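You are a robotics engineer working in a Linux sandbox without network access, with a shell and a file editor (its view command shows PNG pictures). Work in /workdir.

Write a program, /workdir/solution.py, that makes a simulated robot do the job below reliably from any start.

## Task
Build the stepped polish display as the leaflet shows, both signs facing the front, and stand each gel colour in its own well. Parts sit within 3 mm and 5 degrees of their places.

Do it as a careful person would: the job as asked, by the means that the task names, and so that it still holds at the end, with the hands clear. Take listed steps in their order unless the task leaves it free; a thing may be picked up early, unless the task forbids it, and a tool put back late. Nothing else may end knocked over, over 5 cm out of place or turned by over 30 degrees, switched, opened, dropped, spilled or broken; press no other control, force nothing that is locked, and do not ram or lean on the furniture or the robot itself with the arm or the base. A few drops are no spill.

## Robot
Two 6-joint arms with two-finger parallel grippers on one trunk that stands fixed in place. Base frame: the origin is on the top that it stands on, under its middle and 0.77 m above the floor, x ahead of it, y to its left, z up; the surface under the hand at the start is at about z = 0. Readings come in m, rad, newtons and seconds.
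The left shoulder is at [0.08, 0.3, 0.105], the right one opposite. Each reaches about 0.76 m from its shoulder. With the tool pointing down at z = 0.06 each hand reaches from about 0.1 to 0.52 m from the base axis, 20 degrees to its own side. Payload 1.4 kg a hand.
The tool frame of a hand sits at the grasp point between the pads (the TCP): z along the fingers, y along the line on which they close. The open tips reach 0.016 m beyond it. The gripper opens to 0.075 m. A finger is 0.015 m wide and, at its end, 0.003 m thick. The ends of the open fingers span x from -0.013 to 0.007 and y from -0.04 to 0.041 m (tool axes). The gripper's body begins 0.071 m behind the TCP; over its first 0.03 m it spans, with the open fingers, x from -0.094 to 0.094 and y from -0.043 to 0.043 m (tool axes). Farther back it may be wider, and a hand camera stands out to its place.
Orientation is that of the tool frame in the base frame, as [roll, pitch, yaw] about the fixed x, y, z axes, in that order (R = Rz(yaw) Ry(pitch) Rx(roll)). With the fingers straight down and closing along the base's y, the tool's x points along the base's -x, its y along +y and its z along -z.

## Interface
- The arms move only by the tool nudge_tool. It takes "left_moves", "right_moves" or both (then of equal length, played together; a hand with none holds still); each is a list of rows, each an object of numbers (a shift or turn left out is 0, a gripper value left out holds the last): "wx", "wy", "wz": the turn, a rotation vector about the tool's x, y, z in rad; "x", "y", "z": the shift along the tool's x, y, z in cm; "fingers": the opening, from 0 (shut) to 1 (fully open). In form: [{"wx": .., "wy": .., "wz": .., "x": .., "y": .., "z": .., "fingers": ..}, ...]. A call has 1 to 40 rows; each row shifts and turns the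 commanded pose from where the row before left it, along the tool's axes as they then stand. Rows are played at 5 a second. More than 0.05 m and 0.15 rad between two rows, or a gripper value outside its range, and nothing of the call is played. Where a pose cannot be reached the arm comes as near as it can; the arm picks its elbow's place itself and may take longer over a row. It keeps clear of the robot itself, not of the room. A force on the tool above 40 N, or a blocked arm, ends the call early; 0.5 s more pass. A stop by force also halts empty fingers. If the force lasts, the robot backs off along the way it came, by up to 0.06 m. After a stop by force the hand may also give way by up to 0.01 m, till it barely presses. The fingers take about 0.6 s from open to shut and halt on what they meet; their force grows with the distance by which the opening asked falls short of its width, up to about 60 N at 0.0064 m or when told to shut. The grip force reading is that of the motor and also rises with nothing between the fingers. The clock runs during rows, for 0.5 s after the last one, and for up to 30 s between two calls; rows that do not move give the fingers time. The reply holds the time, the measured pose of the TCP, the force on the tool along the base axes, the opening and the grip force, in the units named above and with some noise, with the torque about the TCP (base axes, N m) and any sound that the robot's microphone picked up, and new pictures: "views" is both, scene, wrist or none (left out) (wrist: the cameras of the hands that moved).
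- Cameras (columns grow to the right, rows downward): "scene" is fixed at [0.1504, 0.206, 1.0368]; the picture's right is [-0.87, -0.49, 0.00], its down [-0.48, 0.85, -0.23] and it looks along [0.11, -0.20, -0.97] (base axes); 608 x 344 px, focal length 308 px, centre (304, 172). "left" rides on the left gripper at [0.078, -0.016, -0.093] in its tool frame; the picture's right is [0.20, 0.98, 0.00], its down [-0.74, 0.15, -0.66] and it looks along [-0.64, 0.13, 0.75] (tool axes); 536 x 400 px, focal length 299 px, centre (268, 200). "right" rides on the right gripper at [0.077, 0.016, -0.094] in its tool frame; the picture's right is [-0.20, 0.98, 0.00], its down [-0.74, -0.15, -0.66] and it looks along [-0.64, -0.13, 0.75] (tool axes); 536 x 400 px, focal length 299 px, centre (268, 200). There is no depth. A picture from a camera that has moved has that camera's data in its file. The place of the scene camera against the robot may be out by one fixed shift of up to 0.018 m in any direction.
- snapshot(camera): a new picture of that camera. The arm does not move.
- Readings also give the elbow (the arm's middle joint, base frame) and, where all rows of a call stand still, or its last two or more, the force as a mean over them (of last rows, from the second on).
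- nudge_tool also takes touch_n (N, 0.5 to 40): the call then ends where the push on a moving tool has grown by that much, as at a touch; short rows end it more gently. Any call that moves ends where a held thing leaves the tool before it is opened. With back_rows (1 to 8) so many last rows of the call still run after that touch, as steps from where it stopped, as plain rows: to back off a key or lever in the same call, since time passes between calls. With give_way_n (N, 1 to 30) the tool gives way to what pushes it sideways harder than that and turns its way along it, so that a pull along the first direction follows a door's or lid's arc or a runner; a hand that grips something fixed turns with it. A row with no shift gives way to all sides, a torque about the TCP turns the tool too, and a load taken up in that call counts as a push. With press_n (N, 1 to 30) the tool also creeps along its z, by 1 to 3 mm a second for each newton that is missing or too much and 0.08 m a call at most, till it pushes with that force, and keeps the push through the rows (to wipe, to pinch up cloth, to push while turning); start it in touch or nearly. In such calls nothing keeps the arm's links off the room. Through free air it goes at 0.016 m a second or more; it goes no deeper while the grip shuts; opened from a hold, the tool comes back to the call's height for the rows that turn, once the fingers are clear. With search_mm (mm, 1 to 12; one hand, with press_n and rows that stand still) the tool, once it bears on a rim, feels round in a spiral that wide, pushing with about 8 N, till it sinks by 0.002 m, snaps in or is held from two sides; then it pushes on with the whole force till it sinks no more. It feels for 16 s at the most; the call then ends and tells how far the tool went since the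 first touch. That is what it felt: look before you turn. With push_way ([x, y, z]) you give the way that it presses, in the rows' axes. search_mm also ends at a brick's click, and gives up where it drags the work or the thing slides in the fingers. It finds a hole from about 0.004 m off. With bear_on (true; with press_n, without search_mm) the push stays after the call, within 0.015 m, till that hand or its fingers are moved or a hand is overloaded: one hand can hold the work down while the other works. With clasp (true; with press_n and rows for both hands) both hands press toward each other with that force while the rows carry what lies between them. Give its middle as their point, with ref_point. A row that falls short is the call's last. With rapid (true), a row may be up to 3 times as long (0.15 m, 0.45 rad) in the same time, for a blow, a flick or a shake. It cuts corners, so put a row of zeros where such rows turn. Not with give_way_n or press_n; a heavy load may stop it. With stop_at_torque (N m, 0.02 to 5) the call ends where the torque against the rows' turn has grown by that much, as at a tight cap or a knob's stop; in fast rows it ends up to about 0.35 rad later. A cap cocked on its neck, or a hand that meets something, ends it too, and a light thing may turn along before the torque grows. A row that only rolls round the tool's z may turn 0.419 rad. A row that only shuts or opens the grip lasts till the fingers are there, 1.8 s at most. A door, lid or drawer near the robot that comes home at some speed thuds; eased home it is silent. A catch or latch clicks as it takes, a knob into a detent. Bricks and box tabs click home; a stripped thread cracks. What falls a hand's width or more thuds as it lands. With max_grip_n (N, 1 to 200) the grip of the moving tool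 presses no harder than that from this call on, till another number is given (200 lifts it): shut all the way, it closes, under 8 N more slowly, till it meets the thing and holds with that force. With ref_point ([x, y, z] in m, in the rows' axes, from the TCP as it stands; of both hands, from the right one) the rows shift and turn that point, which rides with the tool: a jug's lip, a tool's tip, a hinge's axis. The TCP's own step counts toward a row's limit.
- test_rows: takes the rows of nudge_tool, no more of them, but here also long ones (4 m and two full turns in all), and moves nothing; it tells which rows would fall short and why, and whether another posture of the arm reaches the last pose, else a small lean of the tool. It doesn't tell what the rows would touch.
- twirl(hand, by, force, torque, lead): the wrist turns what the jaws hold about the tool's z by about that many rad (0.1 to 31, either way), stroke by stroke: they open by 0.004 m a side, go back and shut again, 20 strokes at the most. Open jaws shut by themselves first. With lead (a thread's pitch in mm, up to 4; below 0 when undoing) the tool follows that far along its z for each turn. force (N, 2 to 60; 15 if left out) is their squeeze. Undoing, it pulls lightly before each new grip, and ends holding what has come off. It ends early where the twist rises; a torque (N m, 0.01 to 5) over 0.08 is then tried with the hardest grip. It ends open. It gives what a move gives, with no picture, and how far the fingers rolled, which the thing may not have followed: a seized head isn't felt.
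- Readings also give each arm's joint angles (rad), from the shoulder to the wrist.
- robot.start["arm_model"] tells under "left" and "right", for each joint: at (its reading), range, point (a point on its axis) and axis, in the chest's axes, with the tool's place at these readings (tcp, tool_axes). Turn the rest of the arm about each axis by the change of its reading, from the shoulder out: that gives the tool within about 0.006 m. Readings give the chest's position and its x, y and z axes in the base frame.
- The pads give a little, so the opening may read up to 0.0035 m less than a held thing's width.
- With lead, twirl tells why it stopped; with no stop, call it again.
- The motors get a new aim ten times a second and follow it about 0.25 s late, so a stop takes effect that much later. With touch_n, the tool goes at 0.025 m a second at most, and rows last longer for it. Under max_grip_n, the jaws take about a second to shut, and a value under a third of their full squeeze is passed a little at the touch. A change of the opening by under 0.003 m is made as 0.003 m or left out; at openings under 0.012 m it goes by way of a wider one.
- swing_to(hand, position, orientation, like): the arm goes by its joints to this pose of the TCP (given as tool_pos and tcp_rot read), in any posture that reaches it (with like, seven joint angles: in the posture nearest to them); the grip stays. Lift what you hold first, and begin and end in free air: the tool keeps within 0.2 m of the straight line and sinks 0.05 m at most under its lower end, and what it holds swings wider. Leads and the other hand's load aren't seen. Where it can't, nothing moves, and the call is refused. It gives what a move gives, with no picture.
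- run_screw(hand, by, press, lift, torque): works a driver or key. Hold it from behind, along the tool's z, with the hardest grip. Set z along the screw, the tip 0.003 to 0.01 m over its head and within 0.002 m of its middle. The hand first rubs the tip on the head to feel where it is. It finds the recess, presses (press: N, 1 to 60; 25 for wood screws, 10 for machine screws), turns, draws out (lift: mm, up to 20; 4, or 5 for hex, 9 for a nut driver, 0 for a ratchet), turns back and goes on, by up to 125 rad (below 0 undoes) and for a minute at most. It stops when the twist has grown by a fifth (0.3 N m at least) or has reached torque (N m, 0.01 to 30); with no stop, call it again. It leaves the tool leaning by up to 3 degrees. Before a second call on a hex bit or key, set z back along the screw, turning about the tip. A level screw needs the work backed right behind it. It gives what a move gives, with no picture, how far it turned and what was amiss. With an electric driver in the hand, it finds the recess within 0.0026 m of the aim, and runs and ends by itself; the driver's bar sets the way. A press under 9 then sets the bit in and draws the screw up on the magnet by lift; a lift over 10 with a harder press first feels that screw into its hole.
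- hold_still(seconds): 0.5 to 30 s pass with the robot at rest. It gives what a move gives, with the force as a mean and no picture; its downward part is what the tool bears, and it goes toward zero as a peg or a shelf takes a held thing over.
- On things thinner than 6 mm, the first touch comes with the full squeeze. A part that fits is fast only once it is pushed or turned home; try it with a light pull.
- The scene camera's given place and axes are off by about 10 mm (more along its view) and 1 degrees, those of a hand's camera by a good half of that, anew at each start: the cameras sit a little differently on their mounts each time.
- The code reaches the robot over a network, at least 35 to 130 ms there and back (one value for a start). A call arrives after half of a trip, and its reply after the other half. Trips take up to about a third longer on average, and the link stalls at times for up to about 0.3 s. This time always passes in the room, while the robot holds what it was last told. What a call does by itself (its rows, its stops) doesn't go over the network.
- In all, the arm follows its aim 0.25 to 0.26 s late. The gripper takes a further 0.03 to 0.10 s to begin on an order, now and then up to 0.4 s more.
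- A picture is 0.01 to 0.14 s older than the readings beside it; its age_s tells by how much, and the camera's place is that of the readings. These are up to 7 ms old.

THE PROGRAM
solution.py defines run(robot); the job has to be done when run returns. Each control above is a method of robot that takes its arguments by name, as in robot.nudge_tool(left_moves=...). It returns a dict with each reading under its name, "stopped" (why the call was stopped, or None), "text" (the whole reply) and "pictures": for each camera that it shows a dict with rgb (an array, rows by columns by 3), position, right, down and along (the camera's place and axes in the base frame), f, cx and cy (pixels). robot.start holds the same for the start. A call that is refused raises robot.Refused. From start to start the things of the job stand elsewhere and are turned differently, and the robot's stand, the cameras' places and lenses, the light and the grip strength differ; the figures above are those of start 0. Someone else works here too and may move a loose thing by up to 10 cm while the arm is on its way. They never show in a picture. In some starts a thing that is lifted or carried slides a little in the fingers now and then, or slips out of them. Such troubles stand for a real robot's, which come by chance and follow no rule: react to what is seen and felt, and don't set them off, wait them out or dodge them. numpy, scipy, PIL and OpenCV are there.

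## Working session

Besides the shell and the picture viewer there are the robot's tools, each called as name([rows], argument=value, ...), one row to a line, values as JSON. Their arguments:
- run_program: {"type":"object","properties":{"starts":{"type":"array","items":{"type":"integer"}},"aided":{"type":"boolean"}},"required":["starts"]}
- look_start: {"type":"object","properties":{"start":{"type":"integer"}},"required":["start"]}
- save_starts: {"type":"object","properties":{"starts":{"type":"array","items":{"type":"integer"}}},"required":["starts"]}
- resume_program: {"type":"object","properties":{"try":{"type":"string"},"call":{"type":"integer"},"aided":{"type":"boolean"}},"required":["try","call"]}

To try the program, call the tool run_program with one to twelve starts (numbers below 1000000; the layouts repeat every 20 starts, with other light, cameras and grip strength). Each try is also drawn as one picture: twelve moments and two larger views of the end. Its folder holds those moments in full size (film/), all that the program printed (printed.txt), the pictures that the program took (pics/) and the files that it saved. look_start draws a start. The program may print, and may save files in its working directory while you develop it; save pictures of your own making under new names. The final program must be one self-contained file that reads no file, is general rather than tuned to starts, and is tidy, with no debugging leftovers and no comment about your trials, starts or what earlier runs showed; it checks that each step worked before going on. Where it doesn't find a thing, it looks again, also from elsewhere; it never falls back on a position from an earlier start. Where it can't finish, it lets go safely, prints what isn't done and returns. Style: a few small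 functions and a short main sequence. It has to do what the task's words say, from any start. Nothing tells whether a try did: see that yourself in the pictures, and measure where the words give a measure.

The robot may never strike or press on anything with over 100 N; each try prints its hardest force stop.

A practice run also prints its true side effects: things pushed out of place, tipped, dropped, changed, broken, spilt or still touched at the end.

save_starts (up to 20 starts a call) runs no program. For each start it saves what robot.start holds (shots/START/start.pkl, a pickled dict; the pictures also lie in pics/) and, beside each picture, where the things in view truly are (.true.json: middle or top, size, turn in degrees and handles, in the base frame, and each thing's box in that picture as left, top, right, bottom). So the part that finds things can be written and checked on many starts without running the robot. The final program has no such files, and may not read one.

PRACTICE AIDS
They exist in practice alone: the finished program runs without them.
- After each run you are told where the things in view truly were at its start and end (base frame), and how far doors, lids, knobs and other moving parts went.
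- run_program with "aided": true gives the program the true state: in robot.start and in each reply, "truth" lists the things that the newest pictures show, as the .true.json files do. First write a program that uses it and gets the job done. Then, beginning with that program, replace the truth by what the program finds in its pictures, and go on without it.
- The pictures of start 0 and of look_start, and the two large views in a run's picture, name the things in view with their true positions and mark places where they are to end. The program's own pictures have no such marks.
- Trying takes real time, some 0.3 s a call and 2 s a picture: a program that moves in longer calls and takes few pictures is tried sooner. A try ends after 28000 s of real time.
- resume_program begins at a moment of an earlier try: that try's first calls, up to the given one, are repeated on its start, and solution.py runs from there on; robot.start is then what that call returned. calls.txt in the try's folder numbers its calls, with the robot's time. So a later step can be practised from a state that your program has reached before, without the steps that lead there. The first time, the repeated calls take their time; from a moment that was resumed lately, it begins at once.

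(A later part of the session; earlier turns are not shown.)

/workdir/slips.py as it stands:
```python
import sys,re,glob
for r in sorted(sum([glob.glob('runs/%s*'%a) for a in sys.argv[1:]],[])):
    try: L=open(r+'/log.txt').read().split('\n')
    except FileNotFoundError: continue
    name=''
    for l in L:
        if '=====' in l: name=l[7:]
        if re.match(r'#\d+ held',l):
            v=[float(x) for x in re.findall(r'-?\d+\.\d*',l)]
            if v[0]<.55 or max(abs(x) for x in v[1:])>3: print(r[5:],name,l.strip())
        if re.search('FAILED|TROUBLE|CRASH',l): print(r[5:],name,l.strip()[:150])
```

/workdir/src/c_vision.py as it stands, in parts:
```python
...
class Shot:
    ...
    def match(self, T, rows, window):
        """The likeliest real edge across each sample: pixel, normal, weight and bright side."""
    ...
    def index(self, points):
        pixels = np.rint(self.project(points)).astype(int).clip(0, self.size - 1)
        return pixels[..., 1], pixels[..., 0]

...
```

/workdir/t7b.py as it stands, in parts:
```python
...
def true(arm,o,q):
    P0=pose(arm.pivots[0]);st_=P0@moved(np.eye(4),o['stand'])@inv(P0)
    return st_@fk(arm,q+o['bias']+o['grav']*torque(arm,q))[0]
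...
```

run_program(starts=[14,15,16,17,18,19])

```text
start 14: the program ran to its end; ended at 965 s after 798 calls; force stops 0; side effects: none; picture: runs/044_start14/film.png
truly, at the start (base frame, m): display base middle [0.269, 0.032, 0.008], turned 82.0 degrees; header sign middle [0.273, -0.48, 0.029], turned -178.0 degrees; price sign middle [0.382, 0.336, 0.022], turned -91.0 degrees; bottle shelf middle [0.177, 0.343, 0.02], turned -90.0 degrees; bottle shelf middle [0.25, 0.338, 0.02], turned -92.0 degrees; bottle shelf middle [0.323, 0.334, 0.02], turned -91.0 degrees; side panel middle [0.279, -0.43, 0.087], turned -88.0 degrees; side panel middle [0.278, -0.38, 0.087], turned -88.0 degrees; pink gel polish middle [0.312, -0.221, 0.04], turned -93.0 degrees; red gel polish middle [0.193, -0.273, 0.04], turned -93.0 degrees; orange gel polish middle [0.372, -0.165, 0.04], turned -93.0 degrees; yellow gel polish middle [0.246, -0.231, 0.04], turned 170.0 degrees; green gel polish middle [0.367, -0.281, 0.04], turned -93.0 degrees; teal gel polish middle [0.198, -0.157, 0.04], turned -93.0 degrees; blue gel polish middle [0.251, -0.276, 0.04], turned -93.0 degrees; purple gel polish middle [0.37, -0.223, 0.04], turned -93.0 degrees
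truly, at the end (base frame, m): display base middle [0.253, 0.029, 0.008], turned -90.0 degrees; header sign middle [0.331, 0.029, 0.166], turned -91.0 degrees; price sign middle [0.167, 0.029, 0.024], turned -90.0 degrees; bottle shelf middle [0.205, 0.03, 0.034], turned 90.0 degrees; bottle shelf middle [0.251, 0.029, 0.059], turned 90.0 degrees; bottle shelf middle [0.296, 0.029, 0.084], turned 90.0 degrees; side panel middle [0.263, 0.124, 0.088], turned -90.0 degrees; side panel middle [0.261, -0.066, 0.088], turned -90.0 degrees; pink gel polish middle [0.207, 0.093, 0.066], turned -93.0 degrees; red gel polish middle [0.204, 0.051, 0.066], turned -48.0 degrees; orange gel polish middle [0.204, 0.009, 0.066], turned -108.0 degrees; yellow gel polish middle [0.204, -0.033, 0.066], turned -176.0 degrees; green gel polish middle [0.252, 0.091, 0.091], turned -93.0 degrees; teal gel polish middle [0.25, 0.049, 0.091], turned -123.0 degrees; blue gel polish middle [0.25, 0.008, 0.091], turned -47.0 degrees; purple gel polish middle [0.25, -0.034, 0.091], turned -107.0 degrees
The display is finished.

start 15: the program ran to its end; ended at 1274 s after 1082 calls; force stops 0; side effects: none; picture: runs/044_start15/film.png
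truly, at the start (base frame, m): display base middle [0.317, 0.01, 0.008], turned -103.0 degrees; header sign middle [0.319, -0.527, 0.029], turned 179.0 degrees; price sign middle [0.43, 0.301, 0.022], turned -88.0 degrees; bottle shelf middle [0.225, 0.297, 0.02], turned -87.0 degrees; bottle shelf middle [0.298, 0.296, 0.02], turned -89.0 degrees; bottle shelf middle [0.371, 0.296, 0.02], turned -87.0 degrees; side panel middle [0.328, -0.477, 0.087], turned -91.0 degrees; side panel middle [0.329, -0.427, 0.087], turned -91.0 degrees; pink gel polish middle [0.354, -0.264, 0.04], turned -90.0 degrees; red gel polish middle [0.238, -0.322, 0.04], turned -90.0 degrees; orange gel polish middle [0.412, -0.206, 0.04], turned -90.0 degrees; yellow gel polish middle [0.308, -0.268, 0.04], turned 37.0 degrees; green gel polish middle [0.412, -0.322, 0.04], turned -90.0 degrees; teal gel polish middle [0.238, -0.206, 0.04], turned -90.0 degrees; blue gel polish middle [0.296, -0.322, 0.04], turned -90.0 degrees; purple gel polish middle [0.412, -0.264, 0.04], turned -90.0 degrees
truly, at the end (base frame, m): display base middle [0.254, 0.005, 0.008], turned -90.0 degrees; header sign middle [0.331, 0.006, 0.166], turned -90.0 degrees; price sign middle [0.167, 0.005, 0.024], turned -90.0 degrees; bottle shelf middle [0.205, 0.006, 0.034], turned -90.0 degrees; bottle shelf middle [0.25, 0.006, 0.059], turned -90.0 degrees; bottle shelf middle [0.296, 0.006, 0.084], turned -90.0 degrees; side panel middle [0.262, -0.089, 0.088], turned -90.0 degrees; side panel middle [0.261, 0.101, 0.088], turned -90.0 degrees; pink gel polish middle [0.205, 0.069, 0.066], turned -75.0 degrees; red gel polish middle [0.204, 0.027, 0.066], turned -45.0 degrees; orange gel polish middle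 [0.205, -0.015, 0.066], turned -101.0 degrees; yellow gel polish middle [0.204, -0.056, 0.066], turned 52.0 degrees; green gel polish middle [0.251, 0.068, 0.091], turned -89.0 degrees; teal gel polish middle [0.25, 0.027, 0.091], turned -105.0 degrees; blue gel polish middle [0.25, -0.014, 0.091], turned -90.0 degrees; purple gel polish middle [0.25, -0.057, 0.091], turned -90.0 degrees
The display is finished.

start 16: the program ran to its end; ended at 1021 s after 860 calls; force stops 0; side effects: none; picture: runs/044_start16/film.png
truly, at the start (base frame, m): display base middle [0.295, -0.009, 0.008], turned -25.0 degrees; header sign middle [0.264, -0.529, 0.029], turned -171.0 degrees; price sign middle [0.435, 0.281, 0.022], turned -90.0 degrees; bottle shelf middle [0.23, 0.284, 0.02], turned -89.0 degrees; bottle shelf middle [0.303, 0.281, 0.02], turned -91.0 degrees; bottle shelf middle [0.376, 0.278, 0.02], turned -89.0 degrees; side panel middle [0.264, -0.478, 0.087], turned -81.0 degrees; side panel middle [0.256, -0.429, 0.087], turned -81.0 degrees; pink gel polish middle [0.354, -0.264, 0.04], turned -90.0 degrees; red gel polish middle [0.238, -0.322, 0.04], turned -90.0 degrees; orange gel polish middle [0.412, -0.206, 0.04], turned -90.0 degrees; yellow gel polish middle [0.296, -0.264, 0.04], turned -90.0 degrees; green gel polish middle [0.412, -0.322, 0.04], turned -90.0 degrees; teal gel polish middle [0.238, -0.206, 0.04], turned -90.0 degrees; blue gel polish middle [0.296, -0.322, 0.04], turned -90.0 degrees; purple gel polish middle [0.404, -0.274, 0.04], turned 121.0 degrees
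truly, at the end (base frame, m): display base middle [0.253, -0.009, 0.008], turned -90.0 degrees; header sign middle [0.33, -0.009, 0.166], turned -90.0 degrees; price sign middle [0.166, -0.01, 0.024], turned -90.0 degrees; bottle shelf middle [0.204, -0.01, 0.034], turned -90.0 degrees; bottle shelf middle [0.25, -0.009, 0.059], turned -90.0 degrees; bottle shelf middle [0.296, -0.009, 0.084], turned -90.0 degrees; side panel middle [0.262, -0.104, 0.088], turned -90.0 degrees; side panel middle [0.261, 0.086, 0.088], turned -90.0 degrees; pink gel polish middle [0.203, 0.054, 0.066], turned -75.0 degrees; red gel polish middle [0.203, 0.011, 0.066], turned -46.0 degrees; orange gel polish middle [0.203, -0.03, 0.066], turned -90.0 degrees; yellow gel polish middle [0.203, -0.073, 0.066], turned -104.0 degrees; green gel polish middle [0.249, 0.053, 0.091], turned -89.0 degrees; teal gel polish middle [0.249, 0.012, 0.091], turned -105.0 degrees; blue gel polish middle [0.25, -0.029, 0.091], turned -90.0 degrees; purple gel polish middle [0.25, -0.073, 0.091], turned 106.0 degrees
The display is finished.

start 17: the program ran to its end; ended at 940 s after 809 calls; force stops 0; side effects: none; picture: runs/044_start17/film.png
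truly, at the start (base frame, m): display base middle [0.261, -0.022, 0.008], turned -13.0 degrees; header sign middle [0.323, -0.528, 0.029], turned -173.0 degrees; price sign middle [0.433, 0.258, 0.022], turned -92.0 degrees; bottle shelf middle [0.229, 0.268, 0.02], turned -91.0 degrees; bottle shelf middle [0.301, 0.263, 0.02], turned -93.0 degrees; bottle shelf middle [0.374, 0.257, 0.02], turned -91.0 degrees; side panel middle [0.325, -0.477, 0.087], turned -83.0 degrees; side panel middle [0.319, -0.427, 0.087], turned -83.0 degrees; pink gel polish middle [0.35, -0.257, 0.04], turned -128.0 degrees; red gel polish middle [0.238, -0.322, 0.04], turned -90.0 degrees; orange gel polish middle [0.412, -0.206, 0.04], turned -90.0 degrees; yellow gel polish middle [0.296, -0.264, 0.04], turned -90.0 degrees; green gel polish middle [0.412, -0.322, 0.04], turned -90.0 degrees; teal gel polish middle [0.238, -0.206, 0.04], turned -90.0 degrees; blue gel polish middle [0.296, -0.322, 0.04], turned -90.0 degrees; purple gel polish middle [0.412, -0.264, 0.04], turned -90.0 degrees
truly, at the end (base frame, m): display base middle [0.25, -0.015, 0.008], turned -89.0 degrees; header sign middle [0.327, -0.014, 0.166], turned -89.0 degrees; price sign middle [0.162, -0.017, 0.024], turned -89.0 degrees; bottle shelf middle [0.201, -0.016, 0.034], turned -89.0 degrees; bottle shelf middle [0.246, -0.015, 0.059], turned -89.0 degrees; bottle shelf middle [0.292, -0.014, 0.084], turned -89.0 degrees; side panel middle [0.26, -0.11, 0.088], turned -89.0 degrees; side panel middle [0.256, 0.08, 0.088], turned -89.0 degrees; pink gel polish middle [0.201, 0.046, 0.066], turned -126.0 degrees; red gel polish middle [0.2, 0.004, 0.066], turned -44.0 degrees; orange gel polish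 middle [0.2, -0.037, 0.066], turned -103.0 degrees; yellow gel polish middle [0.201, -0.08, 0.066], turned -104.0 degrees; green gel polish middle [0.244, 0.048, 0.091], turned -74.0 degrees; teal gel polish middle [0.245, 0.006, 0.091], turned -103.0 degrees; blue gel polish middle [0.247, -0.037, 0.091], turned -88.0 degrees; purple gel polish middle [0.248, -0.079, 0.091], turned -88.0 degrees
The display is finished.

start 18: the program ran to its end; ended at 1203 s after 1005 calls; force stops 0; side effects: none; picture: runs/044_start18/film.png
truly, at the start (base frame, m): display base middle [0.292, 0.036, 0.008], turned -83.0 degrees; header sign middle [0.266, -0.48, 0.029], turned -173.0 degrees; price sign middle [0.379, 0.35, 0.022], turned -85.0 degrees; bottle shelf middle [0.174, 0.335, 0.02], turned -84.0 degrees; bottle shelf middle [0.247, 0.339, 0.02], turned -86.0 degrees; bottle shelf middle [0.32, 0.342, 0.02], turned -85.0 degrees; side panel middle [0.268, -0.43, 0.087], turned -83.0 degrees; side panel middle [0.262, -0.38, 0.087], turned -83.0 degrees; pink gel polish middle [0.312, -0.208, 0.04], turned -127.0 degrees; red gel polish middle [0.188, -0.272, 0.04], turned -90.0 degrees; orange gel polish middle [0.362, -0.156, 0.04], turned -90.0 degrees; yellow gel polish middle [0.246, -0.214, 0.04], turned -90.0 degrees; green gel polish middle [0.362, -0.272, 0.04], turned -90.0 degrees; teal gel polish middle [0.188, -0.156, 0.04], turned -90.0 degrees; blue gel polish middle [0.246, -0.272, 0.04], turned -90.0 degrees; purple gel polish middle [0.362, -0.214, 0.04], turned -90.0 degrees
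truly, at the end (base frame, m): display base middle [0.255, 0.033, 0.008], turned -90.0 degrees; header sign middle [0.332, 0.033, 0.166], turned -90.0 degrees; price sign middle [0.168, 0.034, 0.024], turned -91.0 degrees; bottle shelf middle [0.206, 0.034, 0.034], turned 90.0 degrees; bottle shelf middle [0.252, 0.034, 0.059], turned 90.0 degrees; bottle shelf middle [0.298, 0.033, 0.084], turned 90.0 degrees; side panel middle [0.263, -0.062, 0.088], turned -90.0 degrees; side panel middle [0.264, 0.128, 0.088], turned -90.0 degrees; pink gel polish middle [0.205, 0.098, 0.066], turned -126.0 degrees; red gel polish middle [0.205, 0.056, 0.066], turned -31.0 degrees; orange gel polish middle [0.206, 0.013, 0.066], turned -104.0 degrees; yellow gel polish middle [0.205, -0.029, 0.066], turned -105.0 degrees; green gel polish middle [0.252, 0.098, 0.091], turned -90.0 degrees; teal gel polish middle [0.252, 0.056, 0.091], turned -120.0 degrees; blue gel polish middle [0.251, 0.013, 0.091], turned -76.0 degrees; purple gel polish middle [0.251, -0.029, 0.091], turned -105.0 degrees
The display is finished.

start 19: the program ran to its end; ended at 974 s after 860 calls; force stops 0; side effects: none; picture: runs/044_start19/film.png
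truly, at the start (base frame, m): display base middle [0.24, -0.019, 0.008], turned -7.0 degrees; header sign middle [0.282, -0.525, 0.029], turned 178.0 degrees; price sign middle [0.435, 0.281, 0.022], turned -90.0 degrees; bottle shelf middle [0.23, 0.284, 0.02], turned -89.0 degrees; bottle shelf middle [0.303, 0.281, 0.02], turned -91.0 degrees; bottle shelf middle [0.376, 0.278, 0.02], turned -89.0 degrees; side panel middle [0.292, -0.475, 0.087], turned -92.0 degrees; side panel middle [0.294, -0.425, 0.087], turned -92.0 degrees; pink gel polish middle [0.357, -0.263, 0.04], turned -87.0 degrees; red gel polish middle [0.244, -0.327, 0.04], turned -87.0 degrees; orange gel polish middle [0.412, -0.202, 0.04], turned -87.0 degrees; yellow gel polish middle [0.299, -0.266, 0.04], turned -87.0 degrees; green gel polish middle [0.418, -0.318, 0.04], turned -87.0 degrees; teal gel polish middle [0.238, -0.211, 0.04], turned -87.0 degrees; blue gel polish middle [0.302, -0.324, 0.04], turned -87.0 degrees; purple gel polish middle [0.429, -0.244, 0.04], turned -97.0 degrees
truly, at the end (base frame, m): display base middle [0.253, -0.012, 0.008], turned -90.0 degrees; header sign middle [0.331, -0.012, 0.166], turned -90.0 degrees; price sign middle [0.166, -0.012, 0.024], turned -91.0 degrees; bottle shelf middle [0.204, -0.012, 0.034], turned -90.0 degrees; bottle shelf middle [0.251, -0.012, 0.059], turned -90.0 degrees; bottle shelf middle [0.296, -0.012, 0.084], turned -90.0 degrees; side panel middle [0.261, -0.107, 0.088], turned -90.0 degrees; side panel middle [0.262, 0.083, 0.088], turned -90.0 degrees; pink gel polish middle [0.205, 0.052, 0.066], turned -72.0 degrees; red gel polish middle [0.204, 0.009, 0.066], turned -42.0 degrees; orange gel polish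 middle [0.203, -0.033, 0.066], turned -102.0 degrees; yellow gel polish middle [0.204, -0.076, 0.066], turned -102.0 degrees; green gel polish middle [0.251, 0.052, 0.091], turned -72.0 degrees; teal gel polish middle [0.25, 0.01, 0.091], turned -90.0 degrees; blue gel polish middle [0.25, -0.032, 0.091], turned -87.0 degrees; purple gel polish middle [0.25, -0.074, 0.091], turned -112.0 degrees
The display is finished.
```

```bash
cd /workdir && cp -r src src_v6 && python3 slips.py 044 | cut -c1-200 | head -80
```

```text
044_start14 header sign #51 held 0.88 138 [ 0.11  0.14  3.55 -0.03 -0.2   0.1 ]
044_start15 left side panel FAILED complete the left side panel does not sit in its place
044_start15 left side panel FAILED complete the left side panel does not sit in its place
044_start15 right side panel FAILED complete the right side panel does not sit in its place
044_start15 header sign #95 held 0.73 107 [-0.31 -0.11  4.5  -0.3  -1.69  0.02]
044_start16 grey #117 held 0.71 163 [-1.72  0.15 -0.7   0.11 -3.33  0.  ]
044_start16 grey #118 held 0.8 164 [ 0.19  0.13  0.58  0.13  4.17 -0.01]
044_start16 green #141 held 0.87 166 [-0.39  0.12 -6.49  0.07  3.31  0.  ]
044_start17 header sign #60 held 0.83 146 [-0.05 -0.01 -6.04 -0.03  0.2  -0.04]
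044_start17 red #153 held 0.87 172 [-0.61  0.15 -5.27  0.22  1.1  -0.01]
044_start18 left side panel FAILED complete the left side panel does not sit in its place
044_start18 front shelf TROUBLE left stopped in row 3 (left hand): the held thing left the tool; the commanded pose is now the measured one (170.4 363.7 68.5 y-81.6 t178.3) (
044_start18 front shelf FAILED complete the left arm did not get there: stopped in row 3 (left hand): the held thing left the tool; the commanded pose is now the measured one
044_start18 front shelf #48 held 0.93 175 [ 0.55  0.03 -0.62 -0.01  3.77  0.04]
044_start18 header sign #76 held 0.88 132 [-0.    0.16  3.22  0.12 -0.01 -0.01]
044_start18 header sign #78 held 0.94 126 [-0.28 -0.03 -4.02 -0.1   0.76  0.1 ]
044_start19 price sign #87 held 0.93 54 [ 0.21  0.03 -2.23  0.12 -3.41  0.03]
044_start19 teal #144 held 0.86 182 [ -0.05   0.1  -12.66   0.12   2.08  -0.  ]
```

View /workdir/runs/044_start15/film.png

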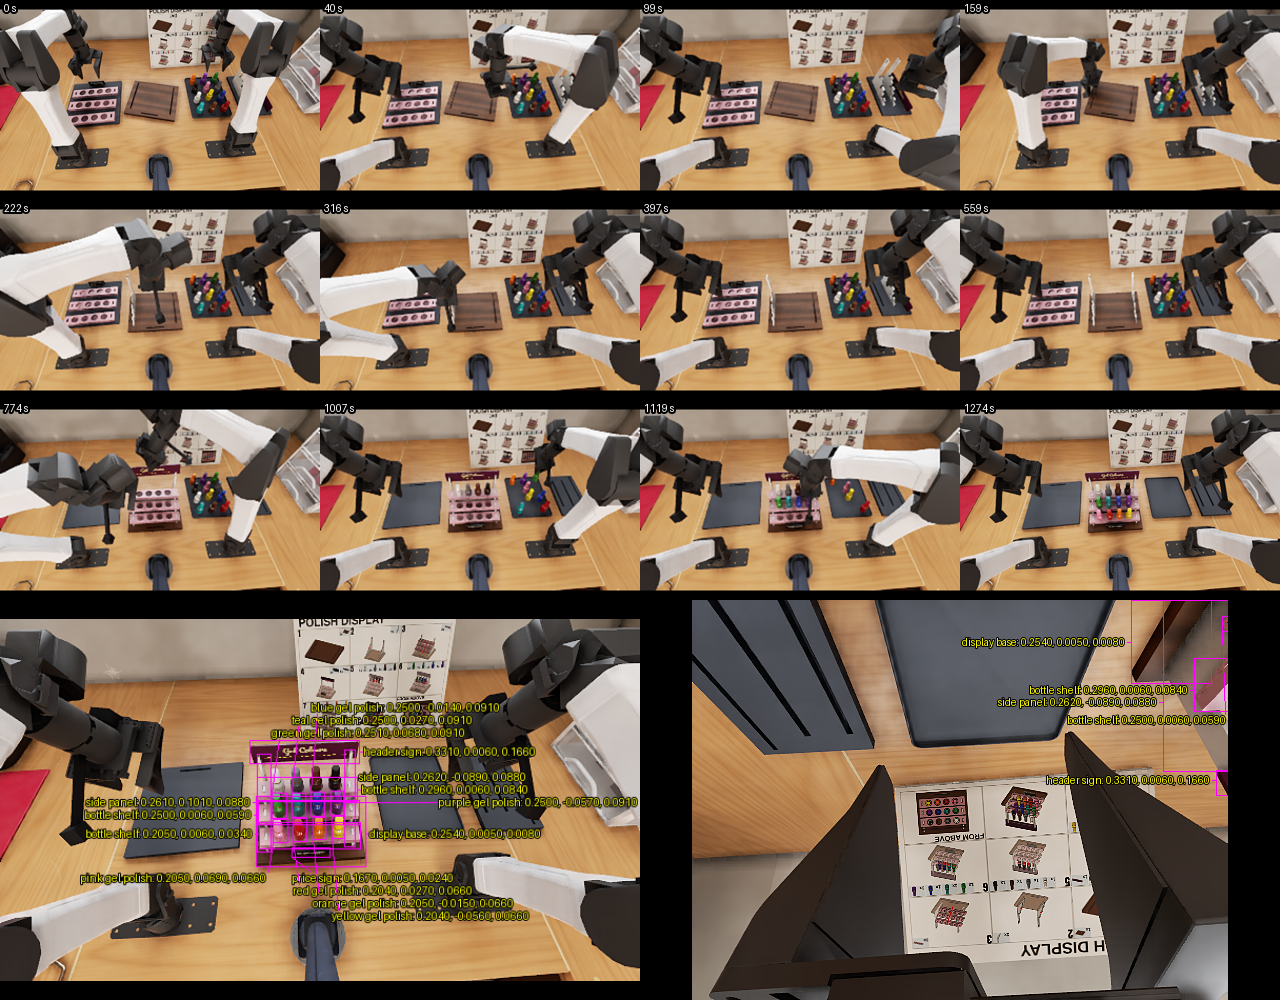

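```bash
cd /workdir && ls runs/044_start15/film | head -30; ls runs/044_start15/pics | head; ls runs/044_start15/pics | wc -l; ls shots/3/pics; python3 -c "
import json;print(json.load(open('shots/3/pics/000_right.true.json')))" | cut -c1-2500
```

```text
00_0s.png
01_40s.png
02_99s.png
03_159s.png
04_222s.png
05_316s.png
06_397s.png
07_559s.png
08_774s.png
09_1007s.png
10_1119s.png
11_1274s.png
000_left.json
000_left.png
000_right.json
000_right.png
000_scene.json
000_scene.png
005_left.json
005_left.png
006_left.json
006_left.png
888
000_left.json
000_left.png
000_left.true.json
000_right.json
000_right.png
000_right.true.json
000_scene.json
000_scene.png
000_scene.true.json
{'time_s': 0.0, 'things': [{'name': 'display base', 'centre': [0.302, -0.006, 0.008], 'size': [0.24, 0.2, 0.016], 'yaw': -4.0, 'tilt': 0, 'foot_top_z': [0.0, 0.016], 'box': [527, 74, 536, 98]}, {'name': 'header sign', 'centre': [0.308, -0.518, 0.029], 'size': [0.22, 0.004, 0.05], 'yaw': -173.0, 'tilt': 0, 'foot_top_z': [0.004, 0.054]}, {'name': 'price sign', 'centre': [0.43, 0.25, 0.022], 'size': [0.08, 0.004, 0.036], 'yaw': -89.0, 'tilt': 0, 'foot_top_z': [0.004, 0.04]}, {'name': 'bottle shelf', 'centre': [0.225, 0.25, 0.02], 'size': [0.22, 0.042, 0.016], 'yaw': -88.0, 'tilt': 0, 'foot_top_z': [0.012, 0.028]}, {'name': 'bottle shelf', 'centre': [0.298, 0.248, 0.02], 'size': [0.22, 0.042, 0.016], 'yaw': -90.0, 'tilt': 0, 'foot_top_z': [0.012, 0.028]}, {'name': 'bottle shelf', 'centre': [0.371, 0.246, 0.02], 'size': [0.22, 0.042, 0.016], 'yaw': -89.0, 'tilt': 0, 'foot_top_z': [0.012, 0.028]}, {'name': 'side panel', 'centre': [0.31, -0.468, 0.087], 'size': [0.006, 0.16, 0.165], 'yaw': -83.0, 'tilt': 0, 'foot_top_z': [0.004, 0.169], 'box': [0, 97, 32, 146]}, {'name': 'side panel', 'centre': [0.304, -0.418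, 0.087], 'size': [0.006, 0.16, 0.165], 'yaw': -83.0, 'tilt': 0, 'foot_top_z': [0.004, 0.169], 'box': [0, 0, 115, 227]}, {'name': 'pink gel polish', 'centre': [0.354, -0.264, 0.04], 'size': [0.028, 0.028, 0.072], 'yaw': -90.0, 'tilt': 0, 'foot_top_z': [0.004, 0.076], 'box': [292, 7, 353, 81]}, {'name': 'red gel polish', 'centre': [0.238, -0.322, 0.04], 'size': [0.028, 0.028, 0.072], 'yaw': -90.0, 'tilt': 0, 'foot_top_z': [0.004, 0.076]}, {'name': 'orange gel polish', 'centre': [0.412, -0.206, 0.04], 'size': [0.028, 0.028, 0.072], 'yaw': -90.0, 'tilt': 0, 'foot_top_z': [0.004, 0.076], 'box': [378, 91, 459, 171]}, {'name': 'yellow gel polish', 'centre': [0.296, -0.264, 0.04], 'size': [0.028, 0.028, 0.072], 'yaw': -90.0, 'tilt': 0, 'foot_top_z': [0.004, 0.076]}, {'name': 'green gel polish', 'centre': [0.412, -0.322, 0.04], 'size': [0.028, 0.028, 0.072], 'yaw': -90.0, 'tilt': 0, 'foot_top_z': [0.004, 0.076], 'box': [217, 114, 259, 196]}, {'name': 'teal gel polish', 'centre': [0.238, -0.206, 0.04], 'size': [0.028, 0.028, 0.072], 'yaw': -90.0, 'tilt': 0, 'foot_top_z': [0.004, 0.076]}, {'name': 'blue gel polish', 'centre': [0.296, -0.322, 0.04], 'size': [0.028, 0.028, 0.072], 'yaw': -90.0, 'tilt': 0, 'foot_top_z': [0.004, 0.076]}, {'name': 'purple gel polish', 'centre': [0.412, -0.264, 0.04], 'size': [0.028, 0.028, 0.072], 'yaw': -90.0, 'tilt': 0, 'foot_top_z': [0.0
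```

```bash
cd /workdir && python3 - <<'E'
from PIL import Image
import glob
fs=sorted(glob.glob('runs/044_*/film.png'))+sorted(glob.glob('runs/040_*/film.png'))
W=Image.new('RGB',(4*400,3*330))
for i,f in enumerate(fs):
    im=Image.open(f).crop((800,700,1200,1000)).rotate(180)
    W.paste(im,((i%4)*400,(i//4)*330))
W.save('v/leaf.png')
E
```

```text
(no output)
```

View /workdir/v/leaf.png

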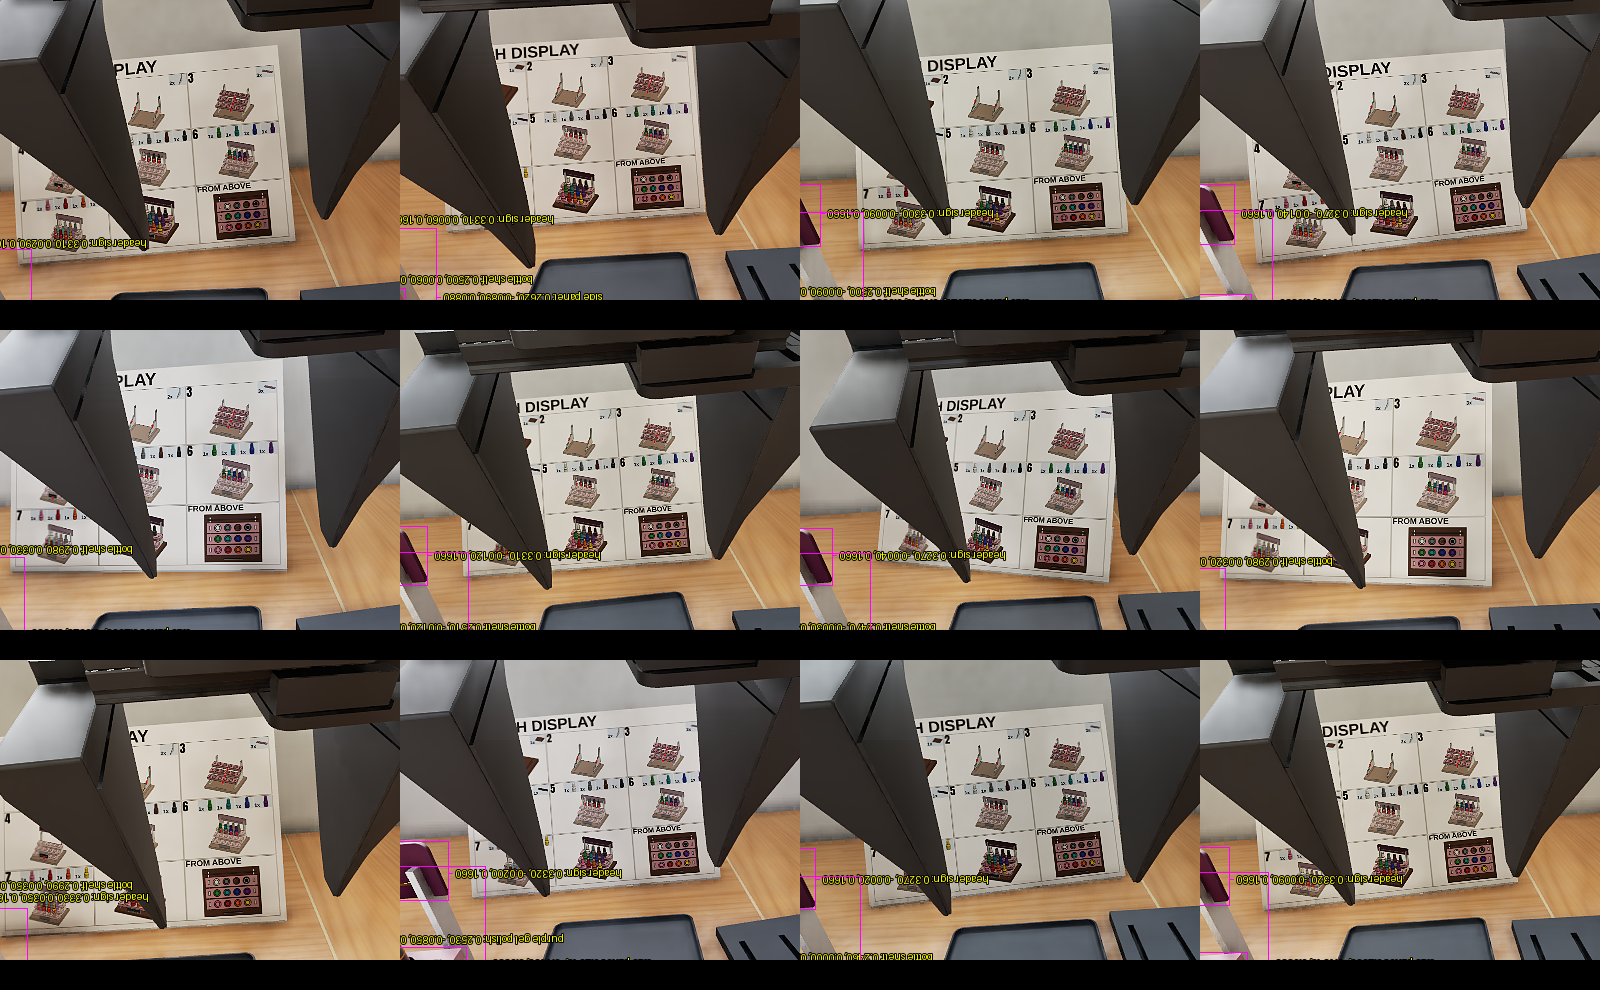

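```bash
cd /workdir && python3 - <<'E'
from PIL import Image
import glob
W=Image.new('RGB',(1600,1000))
im=Image.open('v/leaf.png')
W.paste(im.crop((1200+100,330+100,1200+310,330+265)).resize((798,627),Image.LANCZOS),(0,0))
fs=sorted(glob.glob('runs/044_start15/pics/*.png'),key=lambda f:int(f.split('/')[-1].split('_')[0]))
print(fs[-5:])
W.paste(Image.open(fs[-1]).resize((804,600),Image.LANCZOS),(798,0))
for i,f in enumerate(fs[-4:-1]): W.paste(Image.open(f).resize((494,368)),(i*500,630))
W.save('v/leaf2.png')
E
```

```text
['runs/044_start15/pics/1120_right.png', 'runs/044_start15/pics/1124_left.png', 'runs/044_start15/pics/1125_left.png', 'runs/044_start15/pics/1128_left.png', 'runs/044_start15/pics/1129_left.png']
```

View /workdir/v/leaf2.png

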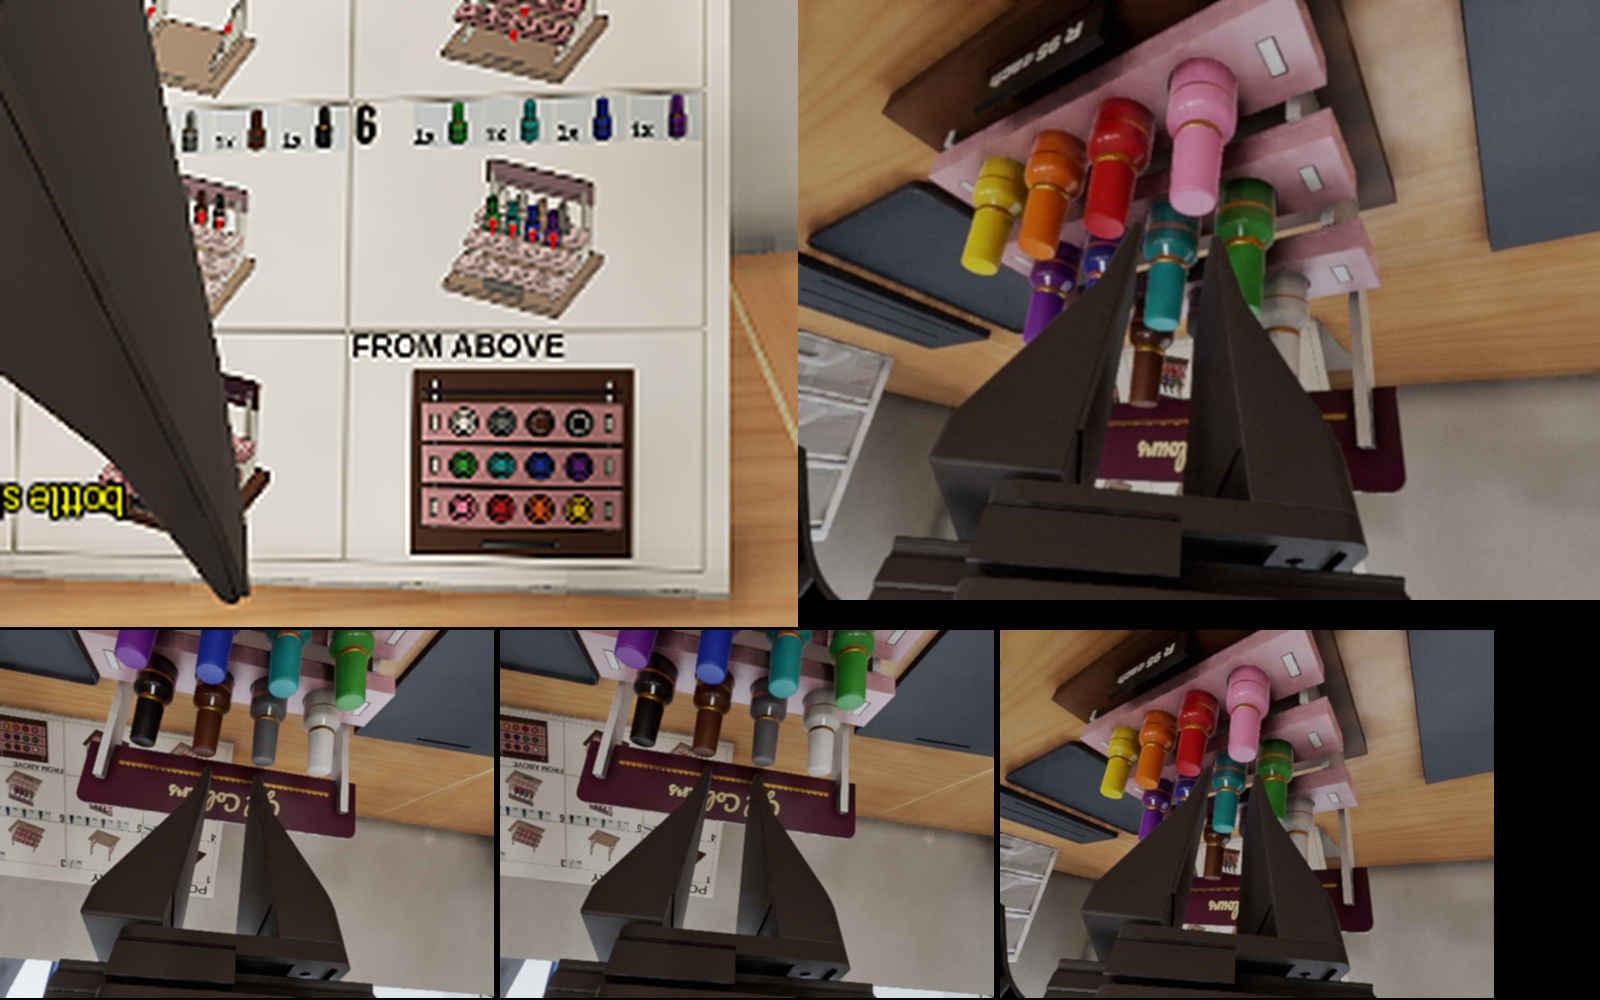

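```bash
cd /workdir && for f in runs/*/log.txt; do awk -v F=$f '/=====/{p=$0} /left the tool/ && /TROUBLE/{print F, p, substr($0,1,40), substr($0,length($0)-75)}' $f; done | cut -c1-220; echo; grep -h "^ colour" runs/044*/log.txt runs/040*/log.txt | awk '{print}' | python3 -c "
import sys,re,ast
bad=0;n=0
for l in sys.stdin:
    m=re.match(r' colour (\w+) (.*)',l); L=ast.literal_eval(m[2]); n+=1
    if L[0][1]!=m[1] or L[1][0]-L[0][0]<.15: print(l.strip())
print(n)"
```

```text
runs/034_start0/log.txt   TROUBLE left stopped in row 2 (left han measured one (361.9 26.7 93.2 y116.6 t162.9) (358.8 32.5 91.3 y120.6 t162.8)
runs/041_start0/log.txt  ===== back shelf  TROUBLE left stopped in row 10 (left ha easured one (244.0 179.0 167.5 y91.1 t159.9) (291.1 -4.9 129.9 y89.4 t157.2)
runs/043_start4/log.txt   TROUBLE left stopped in row 3 (left han measured one (348.4 16.2 64.9 y110.2 t177.4) (347.1 14.9 65.9 y110.2 t177.2)
runs/044_start18/log.txt  ===== front shelf  TROUBLE left stopped in row 3 (left han asured one (170.4 363.7 68.5 y-81.6 t178.3) (171.5 361.8 69.8 y-81.8 t178.2)

colour white [(0.16, 'white'), (0.17, 'pink'), (0.9, 'grey')]
colour orange [(0.19, 'orange'), (0.31, 'yellow'), (1.15, 'red')]
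colour brown [(0.4, 'brown'), (0.45, 'grey'), (0.58, 'red')]
colour black [(0.3, 'black'), (0.37, 'brown'), (0.5, 'green')]
colour purple [(0.47, 'pink'), (0.68, 'grey'), (0.8, 'purple')]
colour pink [(0.13, 'white'), (0.16, 'pink'), (1.28, 'grey')]
colour orange [(0.18, 'yellow'), (0.59, 'orange'), (1.03, 'pink')]
colour orange [(0.26, 'yellow'), (0.3, 'orange'), (1.05, 'red')]
colour green [(0.45, 'green'), (0.54, 'grey'), (1.17, 'teal')]
colour purple [(0.47, 'pink'), (0.63, 'grey'), (0.67, 'purple')]
colour pink [(0.13, 'white'), (0.17, 'pink'), (1.32, 'grey')]
colour orange [(0.22, 'yellow'), (0.32, 'orange'), (1.16, 'red')]
colour white [(0.14, 'white'), (0.17, 'pink'), (0.97, 'grey')]
colour white [(0.19, 'pink'), (0.19, 'white'), (0.83, 'grey')]
colour red [(0.61, 'red'), (0.73, 'brown'), (1.25, 'black')]
144
```

```bash
cd /workdir && grep -h "sits .*sign" runs/044*/log.txt runs/040*/log.txt runs/037*/log.txt | sed 's/\[.*\]//' | cut -c1-90 | sort | awk '{print $2,$4,$5,$6,$7}' | column -c 200; grep -h "sits" runs/044*/log.txt runs/040*/log.txt | grep "\[(" | python3 -c "
import sys,re,ast
n=0
for l in sys.stdin:
    w=l.split();L=ast.literal_eval(l[l.index('[('):]);n+=1
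    if float(w[2])>.5 and int(w[3])>30 and (L[0][1]!=w[1]): print(w[1:5],L)
print(n)"
```

```text
['brown', '0.92', '153', '0.9'] [(0.33, 'black'), (0.33, 'brown')]
['purple', '0.85', '34', '0.2'] [(0.11, 'pink'), (0.48, 'grey')]
['yellow', '0.84', '146', '0.65'] [(0.24, 'orange'), (0.37, 'yellow')]
['pink', '0.94', '160', '0.88'] [(0.13, 'white'), (0.17, 'pink')]
['white', '0.76', '152', '0.26'] [(0.13, 'pink'), (0.29, 'white')]
['brown', '0.88', '152', '0.62'] [(0.24, 'black'), (0.28, 'brown')]
['teal', '0.9', '98', '0.66'] [(0.57, 'blue'), (0.57, 'teal')]
['yellow', '0.79', '144', '0.52'] [(0.16, 'orange'), (0.68, 'brown')]
['grey', '0.9', '163', '0.54'] [(0.15, 'pink'), (0.24, 'grey')]
['green', '0.91', '162', '0.82'] [(0.45, 'grey'), (0.72, 'green')]
['grey', '0.86', '162', '0.55'] [(0.16, 'pink'), (0.26, 'white')]
['green', '0.89', '160', '0.91'] [(0.49, 'grey'), (0.81, 'teal')]
['purple', '0.91', '160', '0.26'] [(0.55, 'pink'), (0.6, 'purple')]
['pink', '0.93', '162', '0.73'] [(0.06, 'white'), (0.32, 'pink')]
['orange', '0.94', '162', '0.8'] [(0.19, 'yellow'), (0.33, 'orange')]
['purple', '0.87', '45', '0.26'] [(0.16, 'pink'), (0.58, 'white')]
['pink', '0.9', '162', '0.57'] [(0.05, 'white'), (0.33, 'pink')]
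['green', '0.83', '160', '0.67'] [(0.45, 'grey'), (0.49, 'green')]
['pink', '0.93', '163', '1.06'] [(0.14, 'white'), (0.15, 'pink')]
['yellow', '0.82', '146', '1.68'] [(0.2, 'orange'), (0.43, 'yellow')]
['grey', '0.91', '160', '0.34'] [(0.12, 'pink'), (0.42, 'grey')]
['green', '0.91', '161', '0.8'] [(0.58, 'grey'), (0.95, 'yellow')]
['purple', '0.95', '160', '0.18'] [(0.34, 'pink'), (0.82, 'grey')]
['pink', '0.93', '161', '0.68'] [(0.04, 'white'), (0.49, 'pink')]
['green', '0.89', '116', '0.59'] [(0.53, 'grey'), (0.61, 'green')]
['purple', '0.87', '46', '0.32'] [(0.41, 'pink'), (0.62, 'grey')]
['pink', '0.88', '162', '0.91'] [(0.06, 'white'), (0.25, 'pink')]
['pink', '0.8', '162', '1.6'] [(0.09, 'white'), (0.28, 'pink')]
['grey', '0.9', '163', '0.36'] [(0.17, 'pink'), (0.21, 'grey')]
['yellow', '0.83', '161', '0.78'] [(0.26, 'orange'), (0.3, 'yellow')]
['white', '0.77', '157', '0.57'] [(0.14, 'pink'), (0.22, 'white')]
['teal', '0.86', '121', '0.94'] [(0.56, 'blue'), (0.6, 'teal')]
['yellow', '1.0', '161', '3.06'] [(0.28, 'orange'), (0.28, 'yellow')]
['yellow', '0.82', '146', '0.66'] [(0.19, 'orange'), (0.49, 'yellow')]
338bash: column: command not found
```

```bash
cd /workdir && cat slips.py; for r in 034 035 036 037 038 039 040 041 042 043; do python3 slips.py $r | grep -v "does not sit" | cut -c1-170; done
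```

```text
import sys,re,glob
for r in sorted(sum([glob.glob('runs/%s*'%a) for a in sys.argv[1:]],[])):
    try: L=open(r+'/log.txt').read().split('\n')
    except FileNotFoundError: continue
    name=''
    for l in L:
        if '=====' in l: name=l[7:]
        if re.match(r'#\d+ held',l):
            v=[float(x) for x in re.findall(r'-?\d+\.\d*',l)]
            if v[0]<.55 or max(abs(x) for x in v[1:])>3: print(r[5:],name,l.strip())
        if re.search('FAILED|TROUBLE|CRASH',l): print(r[5:],name,l.strip()[:150])
034_start0  TROUBLE left stopped in row 2 (left hand): the held thing left the tool; the commanded pose is now the measured one (361.9 26.7 93.2 y116.6 t162.9) (3
034_start0  FAILED turn_base the left arm did not get there: stopped in row 2 (left hand): the held thing left the tool; the commanded pose is now the measured on
034_start0 header sign FAILED complete it did not go in
034_start0 price sign #85 held 0.94 50 [ 0.23 -0.03  1.96 -0.01  3.84 -0.03]
034_start0 grey #105 held 0.77 150 [-4.27  0.17 -1.86  0.2  -3.14  0.01]
034_start0 black #131 held 0.83 160 [-0.02  0.05 -0.2   0.02  4.78 -0.  ]
034_start0 teal #150 held 0.79 172 [ 4.12 -0.12  2.07  0.04  2.73 -0.  ]
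034_start1 header sign FAILED complete no grasp fits
034_start1 header sign FAILED complete no grasp fits
034_start1 header sign FAILED complete no grasp fits
034_start1 header sign FAILED complete no grasp fits
034_start1 header sign FAILED complete no grasp fits
034_start5 header sign #55 held 0.84 142 [-1.56  0.15  3.97  0.18 -0.07  0.06]
034_start5 header sign #57 held 0.92 145 [-1.5   0.04 -3.73 -0.07  1.04  0.17]
034_start5 price sign #66 held 0.75 56 [-0.61 -0.   -6.84  0.   -7.56  0.04]
034_start5 price sign #68 held 0.96 53 [ 2.13 -0.    7.53  0.    4.79  0.03]
034_start5 price sign #71 held 0.86 51 [-0.02  0.01  2.05 -0.04  3.62 -0.02]
034_start5 grey FAILED complete it is not where it was
034_start5 grey #93 held 0.68 154 [-2.55  0.08 -0.89 -0.06 -3.36 -0.  ]
034_start5 orange #173 held 0.71 187 [ 4.29 -0.2   1.97 -0.12  3.07  0.01]
034_start5 red #193 held 0.75 190 [ 6.32  0.17  3.98  0.11  6.24 -0.01]
034_start5 red #197 held 0.78 174 [-3.42 -0.08 -2.09  0.05 -3.82  0.  ]
034_start6 header sign #81 held 0.88 129 [-0.   -0.01  4.77 -0.11 -0.57 -0.07]
034_start6 header sign #83 held 0.92 130 [-1.5   0.14 -3.5   0.16  1.02  0.18]
034_start6 header sign FAILED complete it did not go in
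034_start6 header sign FAILED complete it did not go in
034_start6 header sign FAILED complete it did not go in
034_start6 price sign FAILED complete the fingers missed it
034_start6 white #158 held 0.61 174 [ 3.87 -0.2   3.63 -0.3   5.85  0.02]
034_start6 white FAILED complete its place is out of reach
034_start6 white FAILED complete its place is out of reach
034_start6 white FAILED complete its place is out of reach
034_start6 white FAILED complete its place is out of reach
034_start6 white FAILED complete its place is out of reach
034_start7 back shelf FAILED complete no free way for the left hand
034_start7 back shelf FAILED complete its place is out of reach
034_start7 back shelf FAILED complete its place is out of reach
034_start7 back shelf FAILED complete its place is out of reach
034_start7 back shelf FAILED complete its place is out of reach
034_start8  FAILED turn_base the fingers missed it
034_start8  FAILED turn_base the fingers missed it
034_start8  FAILED turn_base the fingers missed it
034_start8  FAILED turn_base the fingers missed it
034_start8  FAILED turn_base the fingers missed it
037_start1 header sign #68 held 0.9 143 [-0.   -0.11  3.44 -0.14 -0.5   0.1 ]
037_start11 header sign #51 held 0.9 111 [0.29 0.14 4.2  0.11 0.84 0.13]
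037_start6  FAILED turn_base it is not where it was
037_start6 back shelf #103 held 0.97 232 [ 1.51 -0.1  -4.81  0.01  0.84 -0.02]
037_start6 header sign #114 held 0.88 129 [-0.    0.14  3.98  0.11 -0.11 -0.02]
037_start8 back shelf #43 held 0.97 229 [-0.61  0.05 -5.59  0.04  1.69  0.19]
037_start9 header sign #52 held 0.89 107 [ 0.   -0.12  3.94 -0.14 -0.88 -0.  ]
038_start9 right side panel #57 held 0.69 134 [-3.73 -0.01 -1.19  0.04  1.28  0.21]
038_start9 back shelf FAILED complete it is not where it was
038_start9 header sign #115 held 0.95 111 [-0.   -0.13  4.95 -0.22  0.2   0.06]
039_start1  FAILED turn_base it is not where it was
039_start6  #12 held 0.89 138 [-0.07  0.01 -1.07 -0.09 -3.71  0.23]
039_start6  #40 held 0.91 145 [ 1.01 -0.04 -6.93 -0.2  -0.24  0.12]
039_start6  #49 held 0.92 145 [-0.06 -0.03 -7.3  -0.24 -3.38  0.12]
039_start6  #58 held 0.84 92 [  2.05   0.04 -13.46   0.    -2.94   0.11]
039_start6  #162 held 0.86 91 [ -0.52   0.05 -14.42   0.01   0.29  -0.1 ]
039_start6  #263 held 0.84 127 [ -0.08   0.07 -12.04   0.06   0.45  -0.01]
039_start9  CRASH Traceback (most recent call last):
040_start0 back shelf #41 held 0.98 257 [-0.17 -0.   -4.12 -0.01  0.59  0.01]
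040_start10 header sign #51 held 0.93 129 [-0.    0.07  3.25 -0.03  0.07  0.06]
040_start2 header sign FAILED complete it did not go in
040_start2 price sign #96 held 0.96 48 [ 0.48 -0.    5.66 -0.03  3.06 -0.04]
040_start3 header sign #51 held 0.85 142 [0.06 0.15 3.93 0.05 0.02 0.13]
040_start4 pink #142 held 0.91 179 [ -0.77   0.17 -11.21   0.31  -0.08   0.  ]
040_start4 orange #159 held 0.92 162 [-0.63  0.09 -8.07  0.01  1.48 -0.  ]
040_start5 right side panel #18 held 0.79 109 [  6.72   0.03 -18.09   0.04  -0.38   0.05]
040_start5 header sign #52 held 0.82 141 [ 0.01  0.07  5.   -0.01 -0.53  0.06]
040_start5 teal #116 held 0.89 179 [  0.4    0.27 -19.05   0.31   4.07  -0.  ]
041_start0 back shelf TROUBLE left stopped in row 10 (left hand): the held thing left the tool; the commanded pose is now the measured one (244.0 179.0 167.5 y91.1 t159.9
041_start0 back shelf FAILED build the left arm did not get there: stopped in row 10 (left hand): the held thing left the tool; the commanded pose is now the measured one
041_start0 header sign #83 held 0.93 140 [ 0.    0.02 -5.05 -0.04  0.62  0.03]
041_start12 middle shelf #36 held 0.95 203 [ 1.29 -0.01 -5.25  0.04  1.23  0.07]
041_start12 header sign #57 held 0.9 143 [-0.04  0.13  4.71  0.07  0.26  0.01]
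041_start12 header sign #59 held 0.98 134 [-0.45 -0.01 -6.5  -0.06  1.79  0.12]
041_start12 header sign CRASH Traceback (most recent call last):
041_start2 left side panel FAILED build no free way for the right hand
041_start2 header sign #51 held 0.94 129 [-0.    0.16  3.62  0.16 -0.2   0.13]
041_start4 header sign CRASH Traceback (most recent call last):
042_start2 left side panel FAILED build no free way for the right hand
042_start2 header sign #51 held 0.85 130 [-0.    0.1   4.03  0.03 -0.55  0.08]
042_start4 header sign #49 held 0.93 126 [0.   0.02 3.16 0.14 0.08 0.12]
043_start2 left side panel FAILED build no free way for the right hand
043_start2 header sign #79 held 0.83 130 [-0.   -0.07  3.71 -0.23 -0.41 -0.02]
043_start4  TROUBLE left stopped in row 3 (left hand): the held thing left the tool; the commanded pose is now the measured one (348.4 16.2 64.9 y110.2 t177.4) (3
043_start4  FAILED turn_base the left arm did not get there: stopped in row 3 (left hand): the held thing left the tool; the commanded pose is now the measured on
043_start4 front shelf FAILED build it did not go in
043_start4 front shelf FAILED build it did not go in
043_start4 front shelf FAILED build it did not go in
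043_start4 front shelf FAILED build it did not go in
043_start4 front shelf FAILED build it did not go in
043_start4 front shelf CRASH Traceback (most recent call last):
```

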